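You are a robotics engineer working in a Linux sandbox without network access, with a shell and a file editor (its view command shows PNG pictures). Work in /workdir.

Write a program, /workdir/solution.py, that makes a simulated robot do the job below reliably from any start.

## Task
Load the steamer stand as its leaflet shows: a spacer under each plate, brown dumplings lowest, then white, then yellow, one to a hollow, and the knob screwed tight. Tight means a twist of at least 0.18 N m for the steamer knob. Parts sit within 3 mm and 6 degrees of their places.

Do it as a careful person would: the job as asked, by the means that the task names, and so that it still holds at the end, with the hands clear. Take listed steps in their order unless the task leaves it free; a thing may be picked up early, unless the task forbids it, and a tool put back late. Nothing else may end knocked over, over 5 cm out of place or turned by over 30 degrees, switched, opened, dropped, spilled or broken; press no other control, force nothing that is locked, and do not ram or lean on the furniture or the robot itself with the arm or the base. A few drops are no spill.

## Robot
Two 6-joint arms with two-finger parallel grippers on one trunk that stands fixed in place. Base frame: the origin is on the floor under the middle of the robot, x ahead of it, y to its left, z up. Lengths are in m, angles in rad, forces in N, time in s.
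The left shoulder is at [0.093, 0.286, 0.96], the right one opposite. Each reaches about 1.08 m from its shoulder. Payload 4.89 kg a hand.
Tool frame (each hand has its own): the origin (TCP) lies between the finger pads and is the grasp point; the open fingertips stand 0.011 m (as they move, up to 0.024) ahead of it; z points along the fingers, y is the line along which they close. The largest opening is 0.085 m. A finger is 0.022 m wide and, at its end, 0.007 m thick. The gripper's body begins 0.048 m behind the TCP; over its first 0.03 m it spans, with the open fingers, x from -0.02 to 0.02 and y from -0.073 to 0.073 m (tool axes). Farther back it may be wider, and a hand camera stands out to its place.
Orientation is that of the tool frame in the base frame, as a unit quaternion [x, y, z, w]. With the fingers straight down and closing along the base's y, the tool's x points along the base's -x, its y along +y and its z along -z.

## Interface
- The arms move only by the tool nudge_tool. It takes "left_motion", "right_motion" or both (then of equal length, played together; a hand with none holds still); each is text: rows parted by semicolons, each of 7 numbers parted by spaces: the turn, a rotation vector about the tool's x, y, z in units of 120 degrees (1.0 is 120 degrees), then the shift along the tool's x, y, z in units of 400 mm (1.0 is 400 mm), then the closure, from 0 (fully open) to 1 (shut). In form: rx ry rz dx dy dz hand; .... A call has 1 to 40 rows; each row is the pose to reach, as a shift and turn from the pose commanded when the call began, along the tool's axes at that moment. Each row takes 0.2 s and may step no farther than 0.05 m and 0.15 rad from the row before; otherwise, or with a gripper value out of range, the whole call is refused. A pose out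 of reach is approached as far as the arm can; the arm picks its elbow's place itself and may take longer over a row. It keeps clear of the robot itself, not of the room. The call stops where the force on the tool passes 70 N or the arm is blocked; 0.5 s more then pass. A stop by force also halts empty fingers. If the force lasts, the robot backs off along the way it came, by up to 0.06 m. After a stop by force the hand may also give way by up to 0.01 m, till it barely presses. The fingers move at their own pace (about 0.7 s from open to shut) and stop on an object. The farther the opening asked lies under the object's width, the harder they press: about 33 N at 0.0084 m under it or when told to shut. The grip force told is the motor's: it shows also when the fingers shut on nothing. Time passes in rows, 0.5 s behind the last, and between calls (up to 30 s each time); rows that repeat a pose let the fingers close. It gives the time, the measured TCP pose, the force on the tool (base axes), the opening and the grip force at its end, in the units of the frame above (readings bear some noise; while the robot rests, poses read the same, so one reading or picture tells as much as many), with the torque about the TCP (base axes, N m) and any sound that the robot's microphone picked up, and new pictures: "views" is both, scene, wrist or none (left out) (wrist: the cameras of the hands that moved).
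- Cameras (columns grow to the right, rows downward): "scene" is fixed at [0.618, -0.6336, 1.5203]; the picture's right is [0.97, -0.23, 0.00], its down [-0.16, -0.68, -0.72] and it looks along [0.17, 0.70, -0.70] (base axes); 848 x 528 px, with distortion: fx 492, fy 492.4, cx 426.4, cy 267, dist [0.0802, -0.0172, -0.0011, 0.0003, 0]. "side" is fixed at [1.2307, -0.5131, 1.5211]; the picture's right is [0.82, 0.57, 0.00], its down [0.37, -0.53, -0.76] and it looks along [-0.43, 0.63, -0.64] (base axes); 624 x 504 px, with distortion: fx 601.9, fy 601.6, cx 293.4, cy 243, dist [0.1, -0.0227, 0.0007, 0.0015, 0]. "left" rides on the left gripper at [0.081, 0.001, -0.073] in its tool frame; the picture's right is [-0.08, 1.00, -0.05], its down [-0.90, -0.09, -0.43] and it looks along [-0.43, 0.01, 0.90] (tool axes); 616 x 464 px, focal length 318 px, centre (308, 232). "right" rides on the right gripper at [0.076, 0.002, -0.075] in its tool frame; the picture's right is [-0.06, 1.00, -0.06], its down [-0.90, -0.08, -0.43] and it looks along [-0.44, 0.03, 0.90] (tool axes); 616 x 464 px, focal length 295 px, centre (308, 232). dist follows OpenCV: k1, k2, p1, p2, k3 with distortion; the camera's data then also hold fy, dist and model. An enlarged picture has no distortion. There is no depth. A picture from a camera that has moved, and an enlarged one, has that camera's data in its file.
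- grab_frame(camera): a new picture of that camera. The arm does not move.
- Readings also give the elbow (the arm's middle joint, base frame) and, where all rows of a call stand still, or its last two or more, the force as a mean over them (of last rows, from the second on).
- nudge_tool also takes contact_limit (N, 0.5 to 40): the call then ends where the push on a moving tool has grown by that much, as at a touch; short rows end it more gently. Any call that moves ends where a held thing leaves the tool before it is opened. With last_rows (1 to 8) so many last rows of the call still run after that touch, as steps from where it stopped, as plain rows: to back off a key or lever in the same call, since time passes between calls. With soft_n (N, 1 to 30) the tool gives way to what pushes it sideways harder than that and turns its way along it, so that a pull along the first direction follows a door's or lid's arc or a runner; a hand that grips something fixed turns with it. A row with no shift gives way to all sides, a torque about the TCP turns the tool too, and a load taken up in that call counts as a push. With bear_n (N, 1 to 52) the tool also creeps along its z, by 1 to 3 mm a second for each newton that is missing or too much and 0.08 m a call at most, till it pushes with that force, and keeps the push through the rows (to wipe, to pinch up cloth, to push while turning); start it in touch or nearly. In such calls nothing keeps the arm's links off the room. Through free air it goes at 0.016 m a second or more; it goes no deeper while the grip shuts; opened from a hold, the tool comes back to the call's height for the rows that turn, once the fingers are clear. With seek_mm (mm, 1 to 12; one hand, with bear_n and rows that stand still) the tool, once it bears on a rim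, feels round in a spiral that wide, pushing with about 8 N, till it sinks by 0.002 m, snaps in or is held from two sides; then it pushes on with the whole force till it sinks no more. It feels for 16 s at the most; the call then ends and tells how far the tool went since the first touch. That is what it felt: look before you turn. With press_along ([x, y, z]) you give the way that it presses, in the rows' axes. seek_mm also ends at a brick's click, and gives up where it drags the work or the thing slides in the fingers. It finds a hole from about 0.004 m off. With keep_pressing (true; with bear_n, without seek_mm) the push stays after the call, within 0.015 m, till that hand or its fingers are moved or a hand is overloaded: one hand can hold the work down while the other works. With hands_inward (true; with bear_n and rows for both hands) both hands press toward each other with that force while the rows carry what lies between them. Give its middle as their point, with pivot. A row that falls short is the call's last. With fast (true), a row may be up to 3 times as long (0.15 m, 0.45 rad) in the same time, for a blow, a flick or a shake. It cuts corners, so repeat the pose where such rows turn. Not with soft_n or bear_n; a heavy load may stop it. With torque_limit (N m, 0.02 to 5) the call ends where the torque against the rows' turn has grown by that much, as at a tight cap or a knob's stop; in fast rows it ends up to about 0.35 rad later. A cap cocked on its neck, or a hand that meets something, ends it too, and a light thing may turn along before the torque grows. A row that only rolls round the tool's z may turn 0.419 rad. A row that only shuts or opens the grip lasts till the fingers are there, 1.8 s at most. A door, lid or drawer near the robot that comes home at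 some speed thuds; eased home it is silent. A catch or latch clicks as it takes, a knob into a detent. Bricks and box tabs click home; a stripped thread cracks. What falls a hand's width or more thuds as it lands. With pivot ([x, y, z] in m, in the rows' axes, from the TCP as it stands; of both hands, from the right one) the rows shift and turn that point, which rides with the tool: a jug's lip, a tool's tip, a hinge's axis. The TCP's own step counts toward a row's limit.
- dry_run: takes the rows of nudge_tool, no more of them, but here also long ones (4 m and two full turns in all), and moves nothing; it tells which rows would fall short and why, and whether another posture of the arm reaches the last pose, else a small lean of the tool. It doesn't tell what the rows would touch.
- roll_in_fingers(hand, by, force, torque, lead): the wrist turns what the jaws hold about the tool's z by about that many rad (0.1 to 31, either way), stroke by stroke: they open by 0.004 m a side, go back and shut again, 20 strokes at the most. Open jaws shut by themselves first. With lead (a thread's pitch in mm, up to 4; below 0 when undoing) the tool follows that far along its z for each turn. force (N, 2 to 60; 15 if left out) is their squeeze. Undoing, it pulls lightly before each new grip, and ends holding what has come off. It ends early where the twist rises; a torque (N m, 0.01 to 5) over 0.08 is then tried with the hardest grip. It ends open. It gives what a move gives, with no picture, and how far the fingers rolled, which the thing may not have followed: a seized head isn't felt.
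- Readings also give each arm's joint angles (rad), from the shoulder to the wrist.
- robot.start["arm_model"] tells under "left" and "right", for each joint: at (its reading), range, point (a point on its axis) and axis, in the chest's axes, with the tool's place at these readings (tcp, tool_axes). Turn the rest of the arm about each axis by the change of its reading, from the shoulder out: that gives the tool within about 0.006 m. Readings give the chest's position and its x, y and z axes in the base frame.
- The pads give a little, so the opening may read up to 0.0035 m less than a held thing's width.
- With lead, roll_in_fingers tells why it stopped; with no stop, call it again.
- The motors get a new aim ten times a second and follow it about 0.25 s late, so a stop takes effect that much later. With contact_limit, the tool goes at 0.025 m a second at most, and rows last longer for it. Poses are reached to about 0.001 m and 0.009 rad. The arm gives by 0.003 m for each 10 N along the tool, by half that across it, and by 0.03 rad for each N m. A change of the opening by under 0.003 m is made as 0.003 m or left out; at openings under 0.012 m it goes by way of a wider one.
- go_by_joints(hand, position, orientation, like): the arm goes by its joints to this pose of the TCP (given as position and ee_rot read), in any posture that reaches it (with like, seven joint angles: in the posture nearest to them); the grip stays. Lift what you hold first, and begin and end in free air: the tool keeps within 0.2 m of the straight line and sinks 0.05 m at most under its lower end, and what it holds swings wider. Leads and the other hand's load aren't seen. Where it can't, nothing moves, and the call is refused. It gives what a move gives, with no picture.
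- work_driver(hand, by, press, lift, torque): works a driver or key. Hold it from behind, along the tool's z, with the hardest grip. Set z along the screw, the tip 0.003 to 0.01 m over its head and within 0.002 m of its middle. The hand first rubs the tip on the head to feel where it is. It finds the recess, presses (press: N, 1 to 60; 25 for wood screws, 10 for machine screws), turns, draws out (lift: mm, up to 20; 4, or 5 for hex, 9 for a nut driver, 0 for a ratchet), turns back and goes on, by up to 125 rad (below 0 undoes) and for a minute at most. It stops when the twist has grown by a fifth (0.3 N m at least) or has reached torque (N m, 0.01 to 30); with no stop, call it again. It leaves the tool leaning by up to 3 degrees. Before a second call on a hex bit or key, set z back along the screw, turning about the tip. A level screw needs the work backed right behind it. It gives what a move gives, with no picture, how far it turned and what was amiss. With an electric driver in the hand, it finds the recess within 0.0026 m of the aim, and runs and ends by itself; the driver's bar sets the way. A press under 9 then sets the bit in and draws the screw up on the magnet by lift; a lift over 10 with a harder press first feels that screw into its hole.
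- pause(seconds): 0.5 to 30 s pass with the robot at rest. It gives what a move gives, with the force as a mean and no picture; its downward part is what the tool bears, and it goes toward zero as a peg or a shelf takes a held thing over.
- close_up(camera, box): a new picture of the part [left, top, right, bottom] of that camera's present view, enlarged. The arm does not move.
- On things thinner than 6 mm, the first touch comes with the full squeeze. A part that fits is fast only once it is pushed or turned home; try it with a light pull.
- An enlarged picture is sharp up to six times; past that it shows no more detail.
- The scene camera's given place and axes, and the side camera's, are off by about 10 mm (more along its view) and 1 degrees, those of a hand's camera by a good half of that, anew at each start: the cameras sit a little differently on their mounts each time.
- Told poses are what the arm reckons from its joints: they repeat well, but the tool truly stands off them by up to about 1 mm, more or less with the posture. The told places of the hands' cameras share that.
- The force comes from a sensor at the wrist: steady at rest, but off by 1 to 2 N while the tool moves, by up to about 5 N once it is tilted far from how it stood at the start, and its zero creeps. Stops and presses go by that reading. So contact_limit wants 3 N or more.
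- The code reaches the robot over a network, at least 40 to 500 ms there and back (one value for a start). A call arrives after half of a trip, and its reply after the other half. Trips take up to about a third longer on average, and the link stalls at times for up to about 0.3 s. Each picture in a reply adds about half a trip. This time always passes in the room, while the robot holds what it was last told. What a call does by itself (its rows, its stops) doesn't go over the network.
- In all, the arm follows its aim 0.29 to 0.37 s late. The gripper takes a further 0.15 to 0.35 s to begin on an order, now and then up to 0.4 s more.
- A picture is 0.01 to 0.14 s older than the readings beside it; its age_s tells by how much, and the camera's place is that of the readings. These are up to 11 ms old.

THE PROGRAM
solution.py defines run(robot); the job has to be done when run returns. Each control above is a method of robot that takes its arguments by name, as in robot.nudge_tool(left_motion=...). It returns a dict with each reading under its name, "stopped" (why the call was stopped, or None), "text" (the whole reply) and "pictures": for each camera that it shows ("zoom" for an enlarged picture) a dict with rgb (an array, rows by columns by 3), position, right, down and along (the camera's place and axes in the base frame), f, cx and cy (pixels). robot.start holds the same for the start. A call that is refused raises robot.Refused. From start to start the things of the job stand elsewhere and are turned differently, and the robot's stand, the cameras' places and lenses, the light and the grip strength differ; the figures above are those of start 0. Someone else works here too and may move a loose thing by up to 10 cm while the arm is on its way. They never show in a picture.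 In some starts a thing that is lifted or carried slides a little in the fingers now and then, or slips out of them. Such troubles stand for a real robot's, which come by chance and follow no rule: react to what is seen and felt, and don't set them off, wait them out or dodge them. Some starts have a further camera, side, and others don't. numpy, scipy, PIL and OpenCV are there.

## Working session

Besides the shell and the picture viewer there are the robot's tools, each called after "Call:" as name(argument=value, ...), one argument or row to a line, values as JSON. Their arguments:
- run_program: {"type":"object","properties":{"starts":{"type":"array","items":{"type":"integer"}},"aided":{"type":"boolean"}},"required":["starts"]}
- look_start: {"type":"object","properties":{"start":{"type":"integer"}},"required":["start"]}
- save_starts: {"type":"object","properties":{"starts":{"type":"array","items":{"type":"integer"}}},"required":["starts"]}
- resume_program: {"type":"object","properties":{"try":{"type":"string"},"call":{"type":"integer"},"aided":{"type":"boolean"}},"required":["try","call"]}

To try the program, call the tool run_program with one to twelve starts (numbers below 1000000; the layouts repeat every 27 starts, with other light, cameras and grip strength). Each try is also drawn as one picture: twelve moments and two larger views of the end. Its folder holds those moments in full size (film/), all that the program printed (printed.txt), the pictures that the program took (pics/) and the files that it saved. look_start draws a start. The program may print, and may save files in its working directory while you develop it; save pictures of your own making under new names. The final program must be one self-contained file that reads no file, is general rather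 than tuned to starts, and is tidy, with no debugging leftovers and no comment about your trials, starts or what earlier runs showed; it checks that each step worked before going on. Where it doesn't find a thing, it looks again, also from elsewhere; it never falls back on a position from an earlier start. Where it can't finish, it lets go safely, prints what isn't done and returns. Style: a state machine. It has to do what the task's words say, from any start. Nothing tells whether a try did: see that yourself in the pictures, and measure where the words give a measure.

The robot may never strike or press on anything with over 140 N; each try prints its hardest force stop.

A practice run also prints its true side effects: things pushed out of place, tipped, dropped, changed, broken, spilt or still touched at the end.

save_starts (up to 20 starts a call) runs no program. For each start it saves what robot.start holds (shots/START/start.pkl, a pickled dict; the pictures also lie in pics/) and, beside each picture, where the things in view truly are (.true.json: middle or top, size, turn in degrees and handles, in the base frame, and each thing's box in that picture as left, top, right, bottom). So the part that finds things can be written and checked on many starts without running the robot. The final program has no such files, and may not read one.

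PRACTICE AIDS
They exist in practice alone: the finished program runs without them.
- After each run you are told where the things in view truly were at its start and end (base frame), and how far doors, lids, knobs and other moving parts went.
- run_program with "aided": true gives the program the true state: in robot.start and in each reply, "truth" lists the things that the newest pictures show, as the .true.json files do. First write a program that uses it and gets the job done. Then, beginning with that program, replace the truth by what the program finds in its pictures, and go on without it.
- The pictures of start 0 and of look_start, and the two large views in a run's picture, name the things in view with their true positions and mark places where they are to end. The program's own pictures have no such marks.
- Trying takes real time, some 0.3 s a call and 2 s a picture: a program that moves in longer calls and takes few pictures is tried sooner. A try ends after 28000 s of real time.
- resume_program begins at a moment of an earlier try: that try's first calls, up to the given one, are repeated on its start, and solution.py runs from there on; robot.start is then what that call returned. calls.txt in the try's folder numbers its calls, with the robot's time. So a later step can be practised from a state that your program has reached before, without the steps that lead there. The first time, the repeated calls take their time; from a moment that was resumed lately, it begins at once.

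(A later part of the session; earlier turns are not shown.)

View /workdir/pics/a.png

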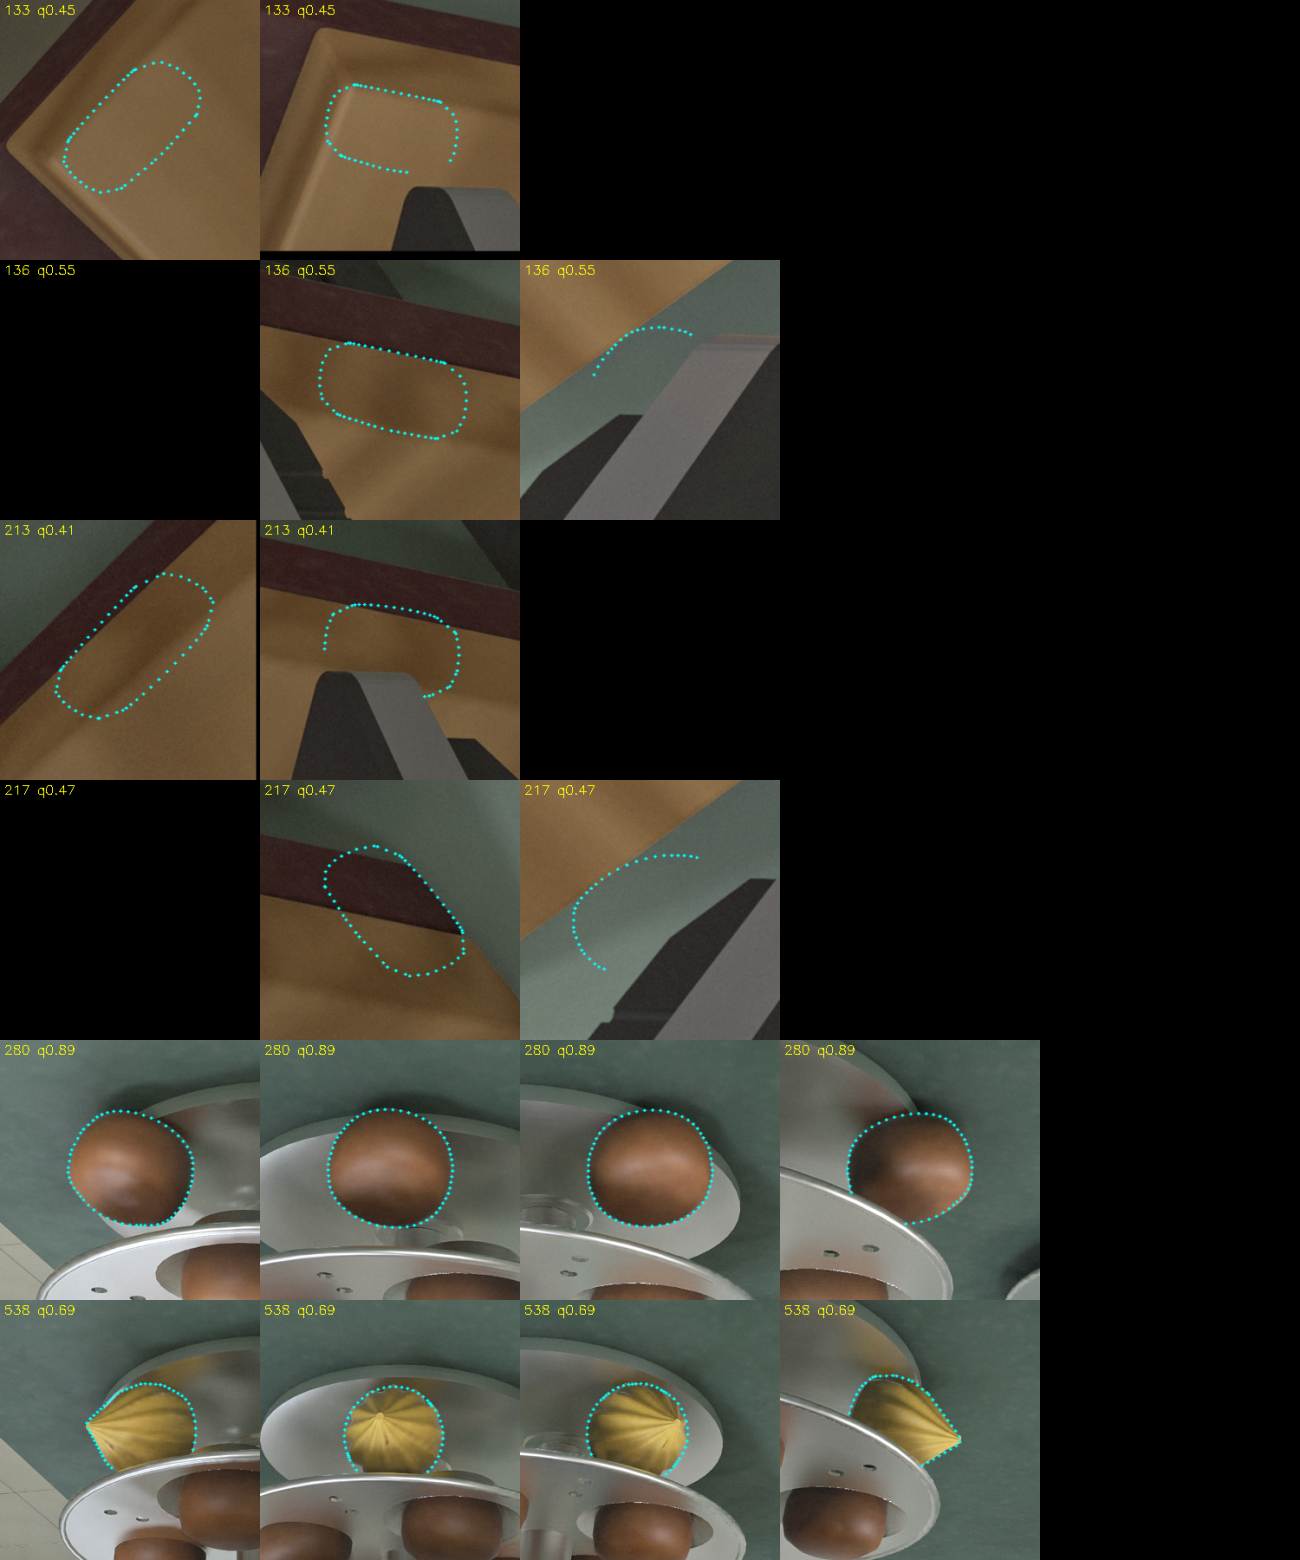

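```bash
cd /workdir/dev; wc -l src/*.py; cat src/10_arm.py src/15_shapes.py
```

```text
   436 src/10_arm.py
   188 src/15_shapes.py
   158 src/20_cal.py
   210 src/30_fit.py
   365 src/40_over.py
   325 src/50_plan.py
   470 src/60_job.py
  2152 total
"""Loads the steamer stand: spacer, plate and four dumplings, three times over, then the knob.

Lengths are in metres and angles in radians unless a name says otherwise.
"""
import contextlib
import dataclasses
import enum
import functools
import itertools

import cv2
import numpy as np
from scipy import ndimage
from scipy.spatial.distance import cdist
from scipy.spatial.transform import Rotation

MM = 0.001
DEG = np.pi / 180
UP = np.array([0.0, 0.0, 1.0])


class Setback(Exception):
    """A step did not work out, but may be tried again."""


# ---------------------------------------------------------------- geometry

def norm(v):
    return np.sqrt(np.einsum("...i,...i", v, v))


def unit(v):
    return v / np.maximum(norm(v), 1e-12)[..., None]


def cross(a, b):
    return a[..., [1, 2, 0]] * b[..., [2, 0, 1]] - a[..., [2, 0, 1]] * b[..., [1, 2, 0]]


def level(v):
    return v * (1, 1, 0)


def wrap(angle, period=2 * np.pi):
    return (angle + period / 2) % period - period / 2


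def heading(angle):
    return np.stack([np.cos(angle), np.sin(angle), np.zeros_like(angle)], -1)


def bearing(v):
    return np.arctan2(v[..., 1], v[..., 0])


def turn(vector):
    return Rotation.from_rotvec(vector).as_matrix()


def angle_between(a, b):
    return np.arccos(np.clip(a @ b, -1, 1))


def swing(a, b):
    """The shortest rotation that takes direction a to direction b."""
    axis = cross(a, b)
    if norm(axis) < 1e-9:
        axis = cross(a, np.eye(3)[np.argmin(np.abs(a))])
    return turn(unit(axis) * angle_between(a, b))


def attitude(yaw, lean=0.0, roll=0.0):
    """Tool axes: the fingers point down and, by lean, toward yaw; the camera is behind them."""
    (cy, cl, cr), (sy, sl, sr) = np.cos([yaw, lean, roll]), np.sin([yaw, lean, roll])
    return (np.array([[cy, -sy, 0], [sy, cy, 0], [0, 0, 1]])
            @ np.array([[cl, 0, -sl], [0, 1, 0], [sl, 0, cl]])
            @ np.array([[-1, 0, 0], [0, cr, sr], [0, sr, -cr]]))


def attitude_angles(axes):
    return np.array([bearing(-axes[:, 0]), np.arcsin(np.clip(-axes[2, 0], -1, 1)),
                     np.arctan2(axes[2, 1], -axes[2, 2])])


def apply_homography(matrix, points):
    mapped = points @ matrix[:, :2].T + matrix[:, 2]
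    return mapped[..., :2] / mapped[..., 2:]


class Pose:
    """A place and three axes."""

    def __init__(self, at, axes=np.eye(3)):
        self.at, self.axes = np.array(at, float), np.array(axes, float)

    def __matmul__(self, other):
        return Pose(self.at + self.axes @ other.at, self.axes @ other.axes)

    def inverse(self):
        back = np.linalg.inv(self.axes)
        return Pose(-back @ self.at, back)

    def map(self, points):
        return points @ self.axes.T + self.at

    def shifted(self, by):
        return Pose(self.at + by, self.axes)

    def at_height(self, z):
        return self.shifted(UP * (z - self.at[2]))

    def turned(self, rotation, about):
        return Pose(about + rotation @ (self.at - about), rotation @ self.axes)

    def righted(self):
        return self.turned(swing(self.axis, UP), self.at)

    @property
    def axis(self):
        return self.axes[:, 2]

    @property
    def tilt(self):
        return angle_between(self.axis, UP)


# ---------------------------------------------------------------- arms and cameras

FULL_GAP, JAW_STEP, LEAST_SQUEEZE_N = 0.0852, 3 * MM, 0.35
UPPER_ARM, FOREARM, WRIST_SIDE, WRIST_LINK, TOOL_LENGTH = 0.425, 0.392, 0.1339, 0.1, 0.242
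PICTURE_SIZE = np.array([616, 464])


def fingertip(gap):
    """How far the fingertips stand ahead of the TCP at this opening."""
    return np.sqrt(0.0572 ** 2 - (gap / 2 - 0.0064) ** 2) - 0.0333


def finger_boxes(gap):
    """The fingers' pads, backs and links in the tool frame, each by two opposite corners."""
    tip, inner = fingertip(gap), gap / 2
    boxes = np.array([[(-0.011, inner, tip - 0.0375), (0.011, inner + 0.007, tip)],
                      [(-0.011, inner, tip - 0.0375), (0.011, inner + 0.012, tip - 0.008)],
                      [(-0.02, inner, -0.09), (0.02, 0.06 + 0.15 * gap, tip - 0.06)],
                      [(-0.02, inner, tip - 0.06), (0.02, inner + 0.032, tip - 0.0375)]])
    return np.concatenate([boxes, boxes * (1, -1, 1)])


@functools.lru_cache
def hand_balls(gap):
    """The gripper and its camera as balls in the tool frame: rows of centre and radius."""
    boxes = [(box, 6 * MM, 0) if k % 4 < 2 else (box, 10 * MM, MM) for k, box in enumerate(finger_boxes(gap))]
    boxes += [(((-0.055, -0.018, -0.122), (-0.032, 0.018, -0.083)), 7 * MM, MM),
              (((0.066, -0.021, -0.112), (0.105, 0.021, -0.07)), 10 * MM, 5 * MM),
              (((0.03, -0.021, -0.125), (0.09, 0.021, -0.11)), 10 * MM, 3 * MM)]
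    balls = [(0, 0, z, 0.0385 if z > -0.15 else 0.044) for z in np.arange(-0.24, -0.075, 0.01)]
    for (low, high), spacing, radius in boxes:
        balls += itertools.product(*(np.linspace(a, b, int(abs(b - a) / spacing) + 2) for a, b in zip(low, high)),
                                   [radius])
    return np.array(balls)


def log_colours(rgb):
    return np.log(rgb.astype(np.float32) + 12)


class Picture:
    """A hand camera's picture. Pixel centres lie at whole numbers."""

    def __init__(self, arm, data, cast=0.0):
        self.arm, self.rgb, self.cast = arm, np.ascontiguousarray(data["rgb"]), cast
        self.focal, self.centre = data["f"], np.array([data["cx"], data["cy"]]) - 0.5
        left, _, right = np.linalg.svd(np.stack([data["right"], data["down"], data["along"]], 1))
        self.told = Pose(data["position"], left @ right)
        self.told_tool = arm.told_pose()
        self.joints = arm.joint_lines(self.told_tool)
        self.hands = [(hand, hand.told_pose(), hand.gap()) for hand in arm.body.arms]
        self.correct()

    def correct(self):
        """Places the camera by the arm's present calibration."""
        self.pose = self.arm.deviation(self.joints) @ self.told @ self.arm.mount_error

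    def project(self, points):
        seen = (points - self.pose.at) @ self.pose.axes
        return self.focal * seen[..., :2] / np.maximum(seen[..., 2:], 1e-3) + self.centre

    def rays(self, pixels):
        flat = (np.asarray(pixels, float) - self.centre) / self.focal
        return flat @ self.pose.axes[:, :2].T + self.pose.axis

    def on_level(self, pixels, z):
        rays = self.rays(pixels)
        return self.pose.at + rays * (z - self.pose.at[2]) / np.minimum(rays[..., 2:], -1e-3)

    def pixels_per_metre(self, point):
        return self.focal / max((point - self.pose.at) @ self.pose.axis, 1e-3)

    def shows(self, points, margin=0):
        pixels = self.project(points)
        return np.all((pixels > margin) & (pixels < np.array(self.rgb.shape[1::-1]) - 1 - margin), -1)

    def homography(self, z, pose=None):
        """From (x, y) on the level z to pixels."""
        pose = pose or self.pose
        lens = np.array([[self.focal, 0, self.centre[0]], [0, self.focal, self.centre[1]], [0, 0, 1]])
        return lens @ pose.axes.T @ np.column_stack([np.eye(3)[:, :2], UP * z - pose.at])


class Arm:
    """One arm with its gripper and camera. Poses given to it and by it are calibrated ones."""

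    def __init__(self, body, name):
        self.body, self.name = body, name
        self.side = 1 if name == "left" else -1
        start = body.robot.start
        self.base = np.array(start["chest position"]) + start["arm_model"][name]["point"][0]
        self.joint_errors, self.mount_error = np.zeros(5), Pose(np.zeros(3))
        self.commanded, self.opening = self.told_pose(), self.gap()
        self.table_colour, self.close_up_cast, self.tones, self.frames = np.zeros(3), np.zeros(3), {}, 1
        self.lens = Picture(self, start["pictures"][name])
        self.mount = self.lens.told_tool.inverse() @ self.lens.told

    def reading(self, name):
        return self.body.readings[f"{self.name}_{name}"]

    def gap(self):
        return self.reading("finger_gap")

    def squeeze(self):
        return self.reading("finger_force")

    def told_pose(self):
        return Pose(self.reading("position"), Rotation.from_quat(self.reading("ee_rot")).as_matrix())

    def calibrated(self, told):
        return self.deviation(self.joint_lines(told)) @ told

    def pose(self):
        return self.calibrated(self.told_pose())

    def aim(self):
        """The commanded pose; the arm rests within a millimetre of it."""
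        return self.calibrated(self.commanded)

    def reckon(self, commanded):
        """Keeps track of the commanded pose, which the readings show only to within the arm's play."""
        miss = commanded.inverse() @ self.told_pose()
        twist = Rotation.from_matrix(miss.axes).as_rotvec()
        share = 0.2 if norm(miss.at) < 2.5 * MM and norm(twist) < 2 * DEG else 1
        self.commanded = commanded @ Pose(share * miss.at, turn(share * twist))

    def azimuth(self, pose):
        offset = pose.at - TOOL_LENGTH * pose.axis - self.base
        return bearing(offset) + self.side * np.arcsin(min(WRIST_SIDE / norm(offset[:2]), 1))

    def joint_lines(self, pose):
        """A point on each of the first five joints' axes, and those axes."""
        outward = heading(self.azimuth(pose))
        across = np.array([-outward[1], outward[0], 0])
        link = unit(cross(pose.axis, across))
        flange = pose.at - TOOL_LENGTH * pose.axis
        wrist = flange - WRIST_LINK * link + self.side * WRIST_SIDE * across
        span = norm(wrist - self.base)
        rise = np.arctan2(wrist[2] - self.base[2], (wrist - self.base) @ outward) + np.arccos(
            min((span ** 2 + UPPER_ARM ** 2 - FOREARM ** 2) / (2 * span * UPPER_ARM), 1))
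        elbow = self.base + UPPER_ARM * (np.cos(rise) * outward + np.sin(rise) * UP)
        return (np.array([self.base, self.base, elbow, wrist, flange]),
                np.array([UP, across, across, across, link]))

    def deviation(self, joint_lines):
        """What the joints' zero errors do to the hand in this posture."""
        points, axes = joint_lines
        return Pose(self.joint_errors @ cross(points, axes), turn(self.joint_errors @ axes))

    def reaches(self, pose, reserve=0.006):
        points, axes = self.joint_lines(pose)
        return (0.25 < norm(points[3] - self.base) < UPPER_ARM + FOREARM - reserve
                and angle_between(-pose.axes[:, 0], axes[4]) < 165 * DEG
                and abs(pose.axis @ axes[1]) < 0.9)

    def within_reach(self, pose):
        """The pose, drawn toward the shoulder as far as the arm needs."""
        for _ in range(200):
            if norm(self.joint_lines(pose)[0][3] - self.base) < UPPER_ARM + FOREARM - 0.003:
                break
            pose = pose.shifted(0.004 * unit(level(self.base - pose.at)))
        return pose

    def balls(self, pose, gap):
        """The hand, the wrist and the forearm at this pose: rows of centre and radius."""
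        hand = hand_balls(round(gap, 3))
        (_, _, elbow, wrist, flange), axes = self.joint_lines(pose)
        corners = elbow, wrist, flange - WRIST_LINK * axes[4], flange
        links = np.concatenate([np.linspace(a, b, 8) for a, b in zip(corners, corners[1:])])
        return np.r_[np.c_[pose.map(hand[:, :3]), hand[:, 3]], np.c_[links, np.full(len(links), 0.075)]]

    def coordinates(self, pose):
        """Place and attitude angles, with the yaw counted within the wrist's range."""
        angles, azimuth = attitude_angles(pose.axes), self.azimuth(pose)
        angles[0] = azimuth + wrap(angles[0] - azimuth)
        return np.r_[pose.at, angles]

    def path(self, waypoints, step, start=None):
        poses, here = [], self.coordinates(start or self.aim())
        for waypoint in waypoints:
            change = self.coordinates(waypoint) - here
            count = int(np.ceil(max(norm(change[:3]) / step, norm(change[3:]) / 0.13, 1)))
            for i in range(1, count + 1):
                values = here + change * i / count
                poses.append(self.within_reach(Pose(values[:3], attitude(*values[3:]))))
            here = here + change
        return poses

    def commands(self, waypoints, step):
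        """The path in the arm's own reckoning."""
        poses = [self.deviation(self.joint_lines(pose)).inverse() @ pose for pose in self.path(waypoints, step)]
        return poses or [self.commanded]

    def rows(self, poses):
        origin, closure = self.commanded.inverse(), np.clip(1 - self.opening / FULL_GAP, 0, 1)
        steps = [origin @ pose for pose in poses]
        return "; ".join(" ".join(f"{value:.6f}" for value in (
            *Rotation.from_matrix(step.axes).as_rotvec() / (120 * DEG), *step.at / 0.4, closure))
            for step in steps)

    def move(self, *waypoints, opening=None, **options):
        """Goes through the waypoints; returns why it stopped short, or None."""
        if opening is not None:
            self.opening = opening
        return self.body.move({self: waypoints}, **options)

    def set_opening(self, opening):
        self.move(opening=opening)

    def close_to(self, opening):
        """Sets the opening and waits while the jaws rebound; returns the gap at which they rest."""
        for _ in range(4):
            if not self.move(opening=opening) and self.gap() < opening + JAW_STEP:
                break
        return self.gap()

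    def mean_squeeze(self):
        readings = []
        for _ in range(4):
            self.move()
            readings.append(self.squeeze())
        return np.mean(readings)

    def pinch(self, width):
        """Closes gently to that width, and anew to a lesser one if no squeeze is felt.

        The jaws come to a rest, and then make the least step that they can.
        """
        wide = self.opening
        for width in width - np.arange(4) * MM:
            self.close_to(wide)
            rested = self.close_to(width + JAW_STEP)
            for share in (0.53, 0.6, 0.67, 0.77, 0.87, 1):
                if self.close_to(width + (1 - share) * JAW_STEP) < rested - 0.3 * JAW_STEP:
                    break
            if self.mean_squeeze() > LEAST_SQUEEZE_N:
                break

    def seek_down(self):
        """Bears down lightly and feels for a way on."""
        self.move(settle=2, bear_n=8, seek_mm=2.5, press_along=(-self.commanded.axes[2]).tolist())
        self.reckon(self.told_pose())

    def roll(self, **options):
        """Turns what the jaws hold, and lets go; returns why it ended early, or an empty text."""
        stopped = self.body.call("roll_in_fingers", hand=self.name, **options)
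        self.reckon(self.told_pose())
        self.opening = self.gap()
        return stopped or ""

    def picture(self):
        """A plain picture: the mean of as many frames as the camera's noise calls for."""
        frames = [self.body.robot.grab_frame(camera=self.name)["pictures"][self.name] for _ in range(self.frames)]
        rgb = np.mean([frame["rgb"] for frame in frames], 0).round().astype(np.uint8)
        return Picture(self, dict(frames[-1], rgb=rgb))

    def close_up(self, point, radius):
        """An enlarged picture of the ball of that radius about the point."""
        seen = (self.pose() @ self.mount).inverse().map(point)
        depth = max(seen[2], 0.02)
        half = max(self.lens.focal * radius * norm(seen) / depth ** 2, PICTURE_SIZE[1] / 12)
        half = half * PICTURE_SIZE / PICTURE_SIZE[1]
        if half[1] > 0.45 * PICTURE_SIZE[1]:
            return self.picture()
        middle = np.clip(self.lens.focal * seen[:2] / depth + self.lens.centre, half, PICTURE_SIZE - half)
        return self.enlarged([int(round(value)) for value in (*middle - half, *middle + half)])

    def enlarged(self, box):
        reply = self.body.robot.close_up(camera=self.name, box=box)
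        return Picture(self, reply["pictures"]["zoom"], self.close_up_cast)

    def learn_noise(self):
        first, second = (log_colours(self.picture().rgb).mean(2) for _ in range(2))
        self.frames = min(int(self.frames * np.var(first - second) / 0.03 ** 2) + 1, 4)

    def learn_close_up_cast(self):
        """Sees how the colours of enlarged pictures differ from those of plain ones."""
        left, top, right, bottom = box = [int(value) for value in (*PICTURE_SIZE // 8, *PICTURE_SIZE * 7 // 8)]
        plain = self.picture().rgb[top:bottom, left:right]
        enlarged = cv2.resize(self.enlarged(box).rgb, plain.shape[1::-1], interpolation=cv2.INTER_AREA)
        self.close_up_cast = np.mean(log_colours(enlarged) - log_colours(plain), (0, 1))


class Body:
    """The link to the robot, with its newest readings."""

    def __init__(self, robot):
        self.robot, self.readings, self.arms = robot, robot.start, ()
        self.left, self.right = self.arms = Arm(self, "left"), Arm(self, "right")

    def other(self, arm):
        return self.right if arm is self.left else self.left

    def call(self, control, **arguments):
        self.readings = getattr(self.robot, control)(**arguments)
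        return self.readings["stopped"]

    def move(self, waypoints, step=0.04, settle=0, **options):
        """Moves one arm or both; returns why they stopped short, or None."""
        paths = {arm: arm.commands(points, step) for arm, points in waypoints.items()}
        length = max(map(len, paths.values())) + settle
        for first in range(0, length, 40):
            parts = {arm: (path + path[-1:] * length)[first:min(first + 40, length)] for arm, path in paths.items()}
            stopped = self.call("nudge_tool", **options,
                                **{f"{arm.name}_motion": arm.rows(part) for arm, part in parts.items()})
            for arm, part in parts.items():
                arm.reckon(arm.told_pose() if stopped else part[-1])
            if stopped:
                return stopped
        return None


# ---------------------------------------------------------------- the things of the job

STEEL = (0.5, 0.17, -0.04)


def tones(logs):
    """Brightness, red over green and green over blue, of colours given as logarithms against the table's."""
    return np.stack([logs.mean(-1), logs[..., 0] - logs[..., 1], logs[..., 1] - logs[..., 2]], -1)


def likeness(logs, tone):
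    """How well the colours match the tone, from 0 to 1."""
    spread = np.r_[0.4, 0.07 + 0.16 * np.abs(np.subtract(tone, STEEL)[1:])]
    return np.exp(-0.5 * norm((tones(logs) - np.float32(tone)) / np.float32(spread)) ** 2)


class Shape:
    """A solid of revolution about z, given in mm at its nominal size.

    pieces: convex profiles of (radius, height); rings: creases (x, y, z, radius, slopes of the normals of
    the faces that show them, in degrees); detail: how closely real things follow the profiles;
    grips: how high over its foot the fingertips may end, best first; width: across it there;
    tone: its colour, roughly;
    clear: the share of its outline that close-ups show at least, if it is there.
    """
    CELL = 0.25 * MM

    def __init__(self, name, pieces, grips, width, clear, rings=(), detail=0.12, tone=STEEL, soft=False):
        self.name, self.clear, self.tone, self.soft, self.detail = name, clear, tone, soft, detail * MM
        self.grips, self.width = np.array(grips) * MM, width * MM
        profiles = [np.array(piece) * MM for piece in pieces]
        self.radius, self.height = np.concatenate(profiles).max(0)
        self.waist = np.mean([z for r, z in np.concatenate(profiles) if r > 0.95 * self.radius])
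        circle = heading(np.linspace(0, 2 * np.pi, 72, endpoint=False))
        self.pieces = [np.concatenate([r * circle + z * UP for r, z in profile]) for profile in profiles]
        self.rings = [((r * circle + (x, y, z)) * MM, np.array(slopes) * DEG) for x, y, z, r, *slopes in rings]
        section = np.zeros((1200, 600), np.uint8)
        for profile in profiles:
            corners = np.concatenate([profile, profile[::-1] * (-1, 1)]) / self.CELL + (0, 200)
            cv2.fillPoly(section, [np.round(corners).astype(np.int32)], 1)
        outside, inside = (cv2.distanceTransform(mask, cv2.DIST_L2, cv2.DIST_MASK_PRECISE)
                           for mask in (1 - section, section))
        self.section = self.CELL * (outside - inside + section)


QUARTERS = heading(np.arange(4) * 90 * DEG)
HOLLOWS = (43.7 * QUARTERS + 3 * UP) * MM
COLLAR_HEIGHT = 12.4 * MM


def tube_end(radius, z, side):
    """The creases of a chamfered tube's upper (side 1) or lower (side -1) end."""
    return [(0, 0, z - side * depth, r, *(side * np.array(slopes))) for depth, r, *slopes in
            ((0.7, radius, 0, 45), (0, radius - 0.7, 45, 90), (0, 5.1, 90), (0.7, 4.4, 90, 135))]


STAND = Shape("stand", [[(67.5, 0), (67.5, 5.5), (15.5, 12.4)], [(4, 12.4), (4, 189.3), (2.6, 190.7)]],
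              grips=[150], width=8, clear=0.38,
              rings=[(0, 0, 5.5, 67.5, 0, 82), (0, 0, 12.4, 15.5, 90), (0, 0, 190.7, 2.6, 45, 90)])
SPACER = Shape("spacer", [[(9.3, 0), (10, 0.7), (10, 23.3), (9.3, 24)]],
               grips=[9], width=20, clear=0.5, rings=tube_end(10, 24, 1) + tube_end(10, 0, -1))
PLATE = Shape("plate", [[(77.2, 10.8), (78, 12), (77.2, 13)], [(11, 12.4), (11, 29.3), (10.3, 30)]],
              grips=[14.2], width=22, clear=0.38,
              rings=tube_end(11, 30, 1) + [(43.7 * x, 43.7 * y, 12.4, 25.1, 90) for x, y, _ in QUARTERS]
              + [(r * x, r * y, 12.4, 2.3, 90) for r in (50.5, 62.7) for x, y, _ in QUARTERS @ turn(45 * DEG * UP)])
KNOB = Shape("knob", [[(9.5, 0), (9.5, 16)], [(9.5, 16), (14.5, 20.5), (15.6, 24), (15.6, 34), (13.3, 37)]],
             grips=[19, 23], width=31, clear=0.5, rings=[(0, 0, 37, 13.3, 40, 90), (0, 0, 0, 4.4, -90)],
             detail=0.35, tone=(-0.42, 0.17, -0.07))
BROWN = Shape("brown dumpling",
              [[(12, 0), (16.8, 3.3), (18.1, 8), (18.1, 13.6), (16.8, 18), (12.7, 21.2), (3, 22.2)]],
              grips=[6.5, 10.8], width=36, clear=0.66, detail=0.35, tone=(0, 0.5, 0.31), soft=True)
WHITE = Shape("white dumpling",
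              [[(16.8 * np.cos(a), 14.55 + 16.8 * np.sin(a)) for a in np.arange(-60, 90, 12) * DEG]],
              grips=[8.5, 11], width=34, clear=0.6, detail=0.3, tone=(0.75, 0.18, -0.05), soft=True)
YELLOW = Shape("yellow dumpling", [[(14, 0), (16.1, 2), (17.5, 8.5), (16.9, 14), (13.9, 20.5), (1.2, 35.5)]],
               grips=[6, 7.5, 10.8], width=35.2, clear=0.55, detail=0.45, tone=(0.3, 0.33, 0.64), soft=True)
DUMPLINGS = BROWN, WHITE, YELLOW
MAY_BE_UPSIDE_DOWN = KNOB, WHITE, YELLOW


class Thing:
    """A shape at a pose; the pose's origin is the middle of its foot."""

    def __init__(self, shape, pose, scale):
        self.shape, self.pose, self.scale = shape, pose, scale

    @property
    def height(self):
        return self.shape.height * self.scale

    @property
    def radius(self):
        return self.shape.radius * self.scale

    @property
    def width(self):
        return self.shape.width * self.scale

    @property
    def extent(self):
        return np.hypot(self.radius, self.height / 2)

    @property
    def middle(self):
        return self.pose.map(UP * self.height / 2)

    @property
    def waist(self):
        """The middle of its widest part."""
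        return self.pose.map(UP * self.shape.waist * self.scale)

    @property
    def lowest(self):
        return min(self.pose.at[2], self.span(UP)[0])

    @property
    def lies(self):
        return self.pose.tilt > 25 * DEG

    @property
    def top(self):
        return self.pose.map(UP * self.height)

    def at_pose(self, pose):
        return Thing(self.shape, pose, self.scale)

    def span(self, direction):
        """Where it begins and ends along the direction."""
        along = self.pose.map(np.concatenate(self.shape.pieces) * self.scale) @ direction
        return np.array([along.min(), along.max()])

    def hull(self):
        """Points round it, down to the level of its foot."""
        points = np.concatenate(self.shape.pieces)[::4] * self.scale
        return self.pose.map(points if self.lies else np.r_[points, level(points)])

    def pointed(self, direction):
        """Its pose, turned about its waist till its axis has that direction."""
        return self.pose.turned(swing(self.pose.axis, direction), self.waist)

    def spins(self, period, step):
        """Its pose, turned about its own axis by each step of the period."""
        return [self.pose @ Pose(np.zeros(3), turn(spin * UP)) for spin in np.arange(0, period - step / 2, step)]

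    def distance(self, points):
        """From its surface to each point; negative inside."""
        local = (points - self.pose.at) @ self.pose.axes / (self.scale * Shape.CELL)
        cells = np.stack([local[..., 2] + 200.5, np.hypot(local[..., 0], local[..., 1]) + 0.5], -1)
        inside = np.clip(cells, 0, np.array(self.shape.section.shape) - 1)
        rows, columns = np.moveaxis(inside.astype(int), -1, 0)
        return self.scale * (self.shape.section[rows, columns] + 0.7 * Shape.CELL * norm(cells - inside))

    def hides(self, points, eye):
        rays, hidden = unit(eye - points), np.zeros(len(points), bool)
        nearest = np.sum((self.middle - points) * rays, 1)
        chord = np.sqrt(np.maximum(self.extent ** 2 - norm(self.middle - points) ** 2 + nearest ** 2, 0))
        levels = (np.array([[0], [self.height]]) - (points - self.pose.at) @ self.pose.axis) / (
            rays @ self.pose.axis + 1e-9)
        enter = np.maximum(np.maximum(nearest - chord, levels.min(0)), MM)
        leave = np.min([nearest + chord, levels.max(0), norm(eye - points)], 0)
        through = leave > enter
        if through.any():
            samples = points[through] + np.linspace(enter[through], leave[through], 32)[..., None] * rays[through]
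            hidden[through] = self.distance(samples).min(0) < -0.4 * MM
        return hidden

    def outline(self, picture):
        """Points on the edges that face the camera, and the edges' normals in the picture."""
        points, normals = [], []
        for corners, slopes in [(piece, ()) for piece in self.shape.pieces] + self.shape.rings:
            corners = self.pose.map(corners * self.scale)
            pixels = picture.project(corners)
            hull = cv2.convexHull(pixels.astype(np.float32), returnPoints=False)[:, 0]
            hull = np.append(hull, hull[0])
            sides = np.diff(corners[hull], axis=0)
            run = np.append(0, np.cumsum(norm(sides)))
            count = int(160 * np.sqrt(run[-1])) + 1
            part, side = np.modf(np.interp((np.arange(count) + 0.5) * run[-1] / count, run, np.arange(len(run))))
            side, facing = side.astype(int), np.ones(count, bool)
            edge = corners[hull[side]] + part[:, None] * sides[side]
            for slope in slopes:
                face = np.cos(slope) * unit(edge - corners.mean(0)) + np.sin(slope) * self.pose.axis
                facing &= np.sum(face * unit(picture.pose.at - edge), 1) > 0.02
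            points.append(edge[facing])
            normals.append(unit(np.diff(pixels[hull], axis=0)[side[facing], ::-1] * (1, -1)))
        return np.concatenate(points), np.concatenate(normals)
```

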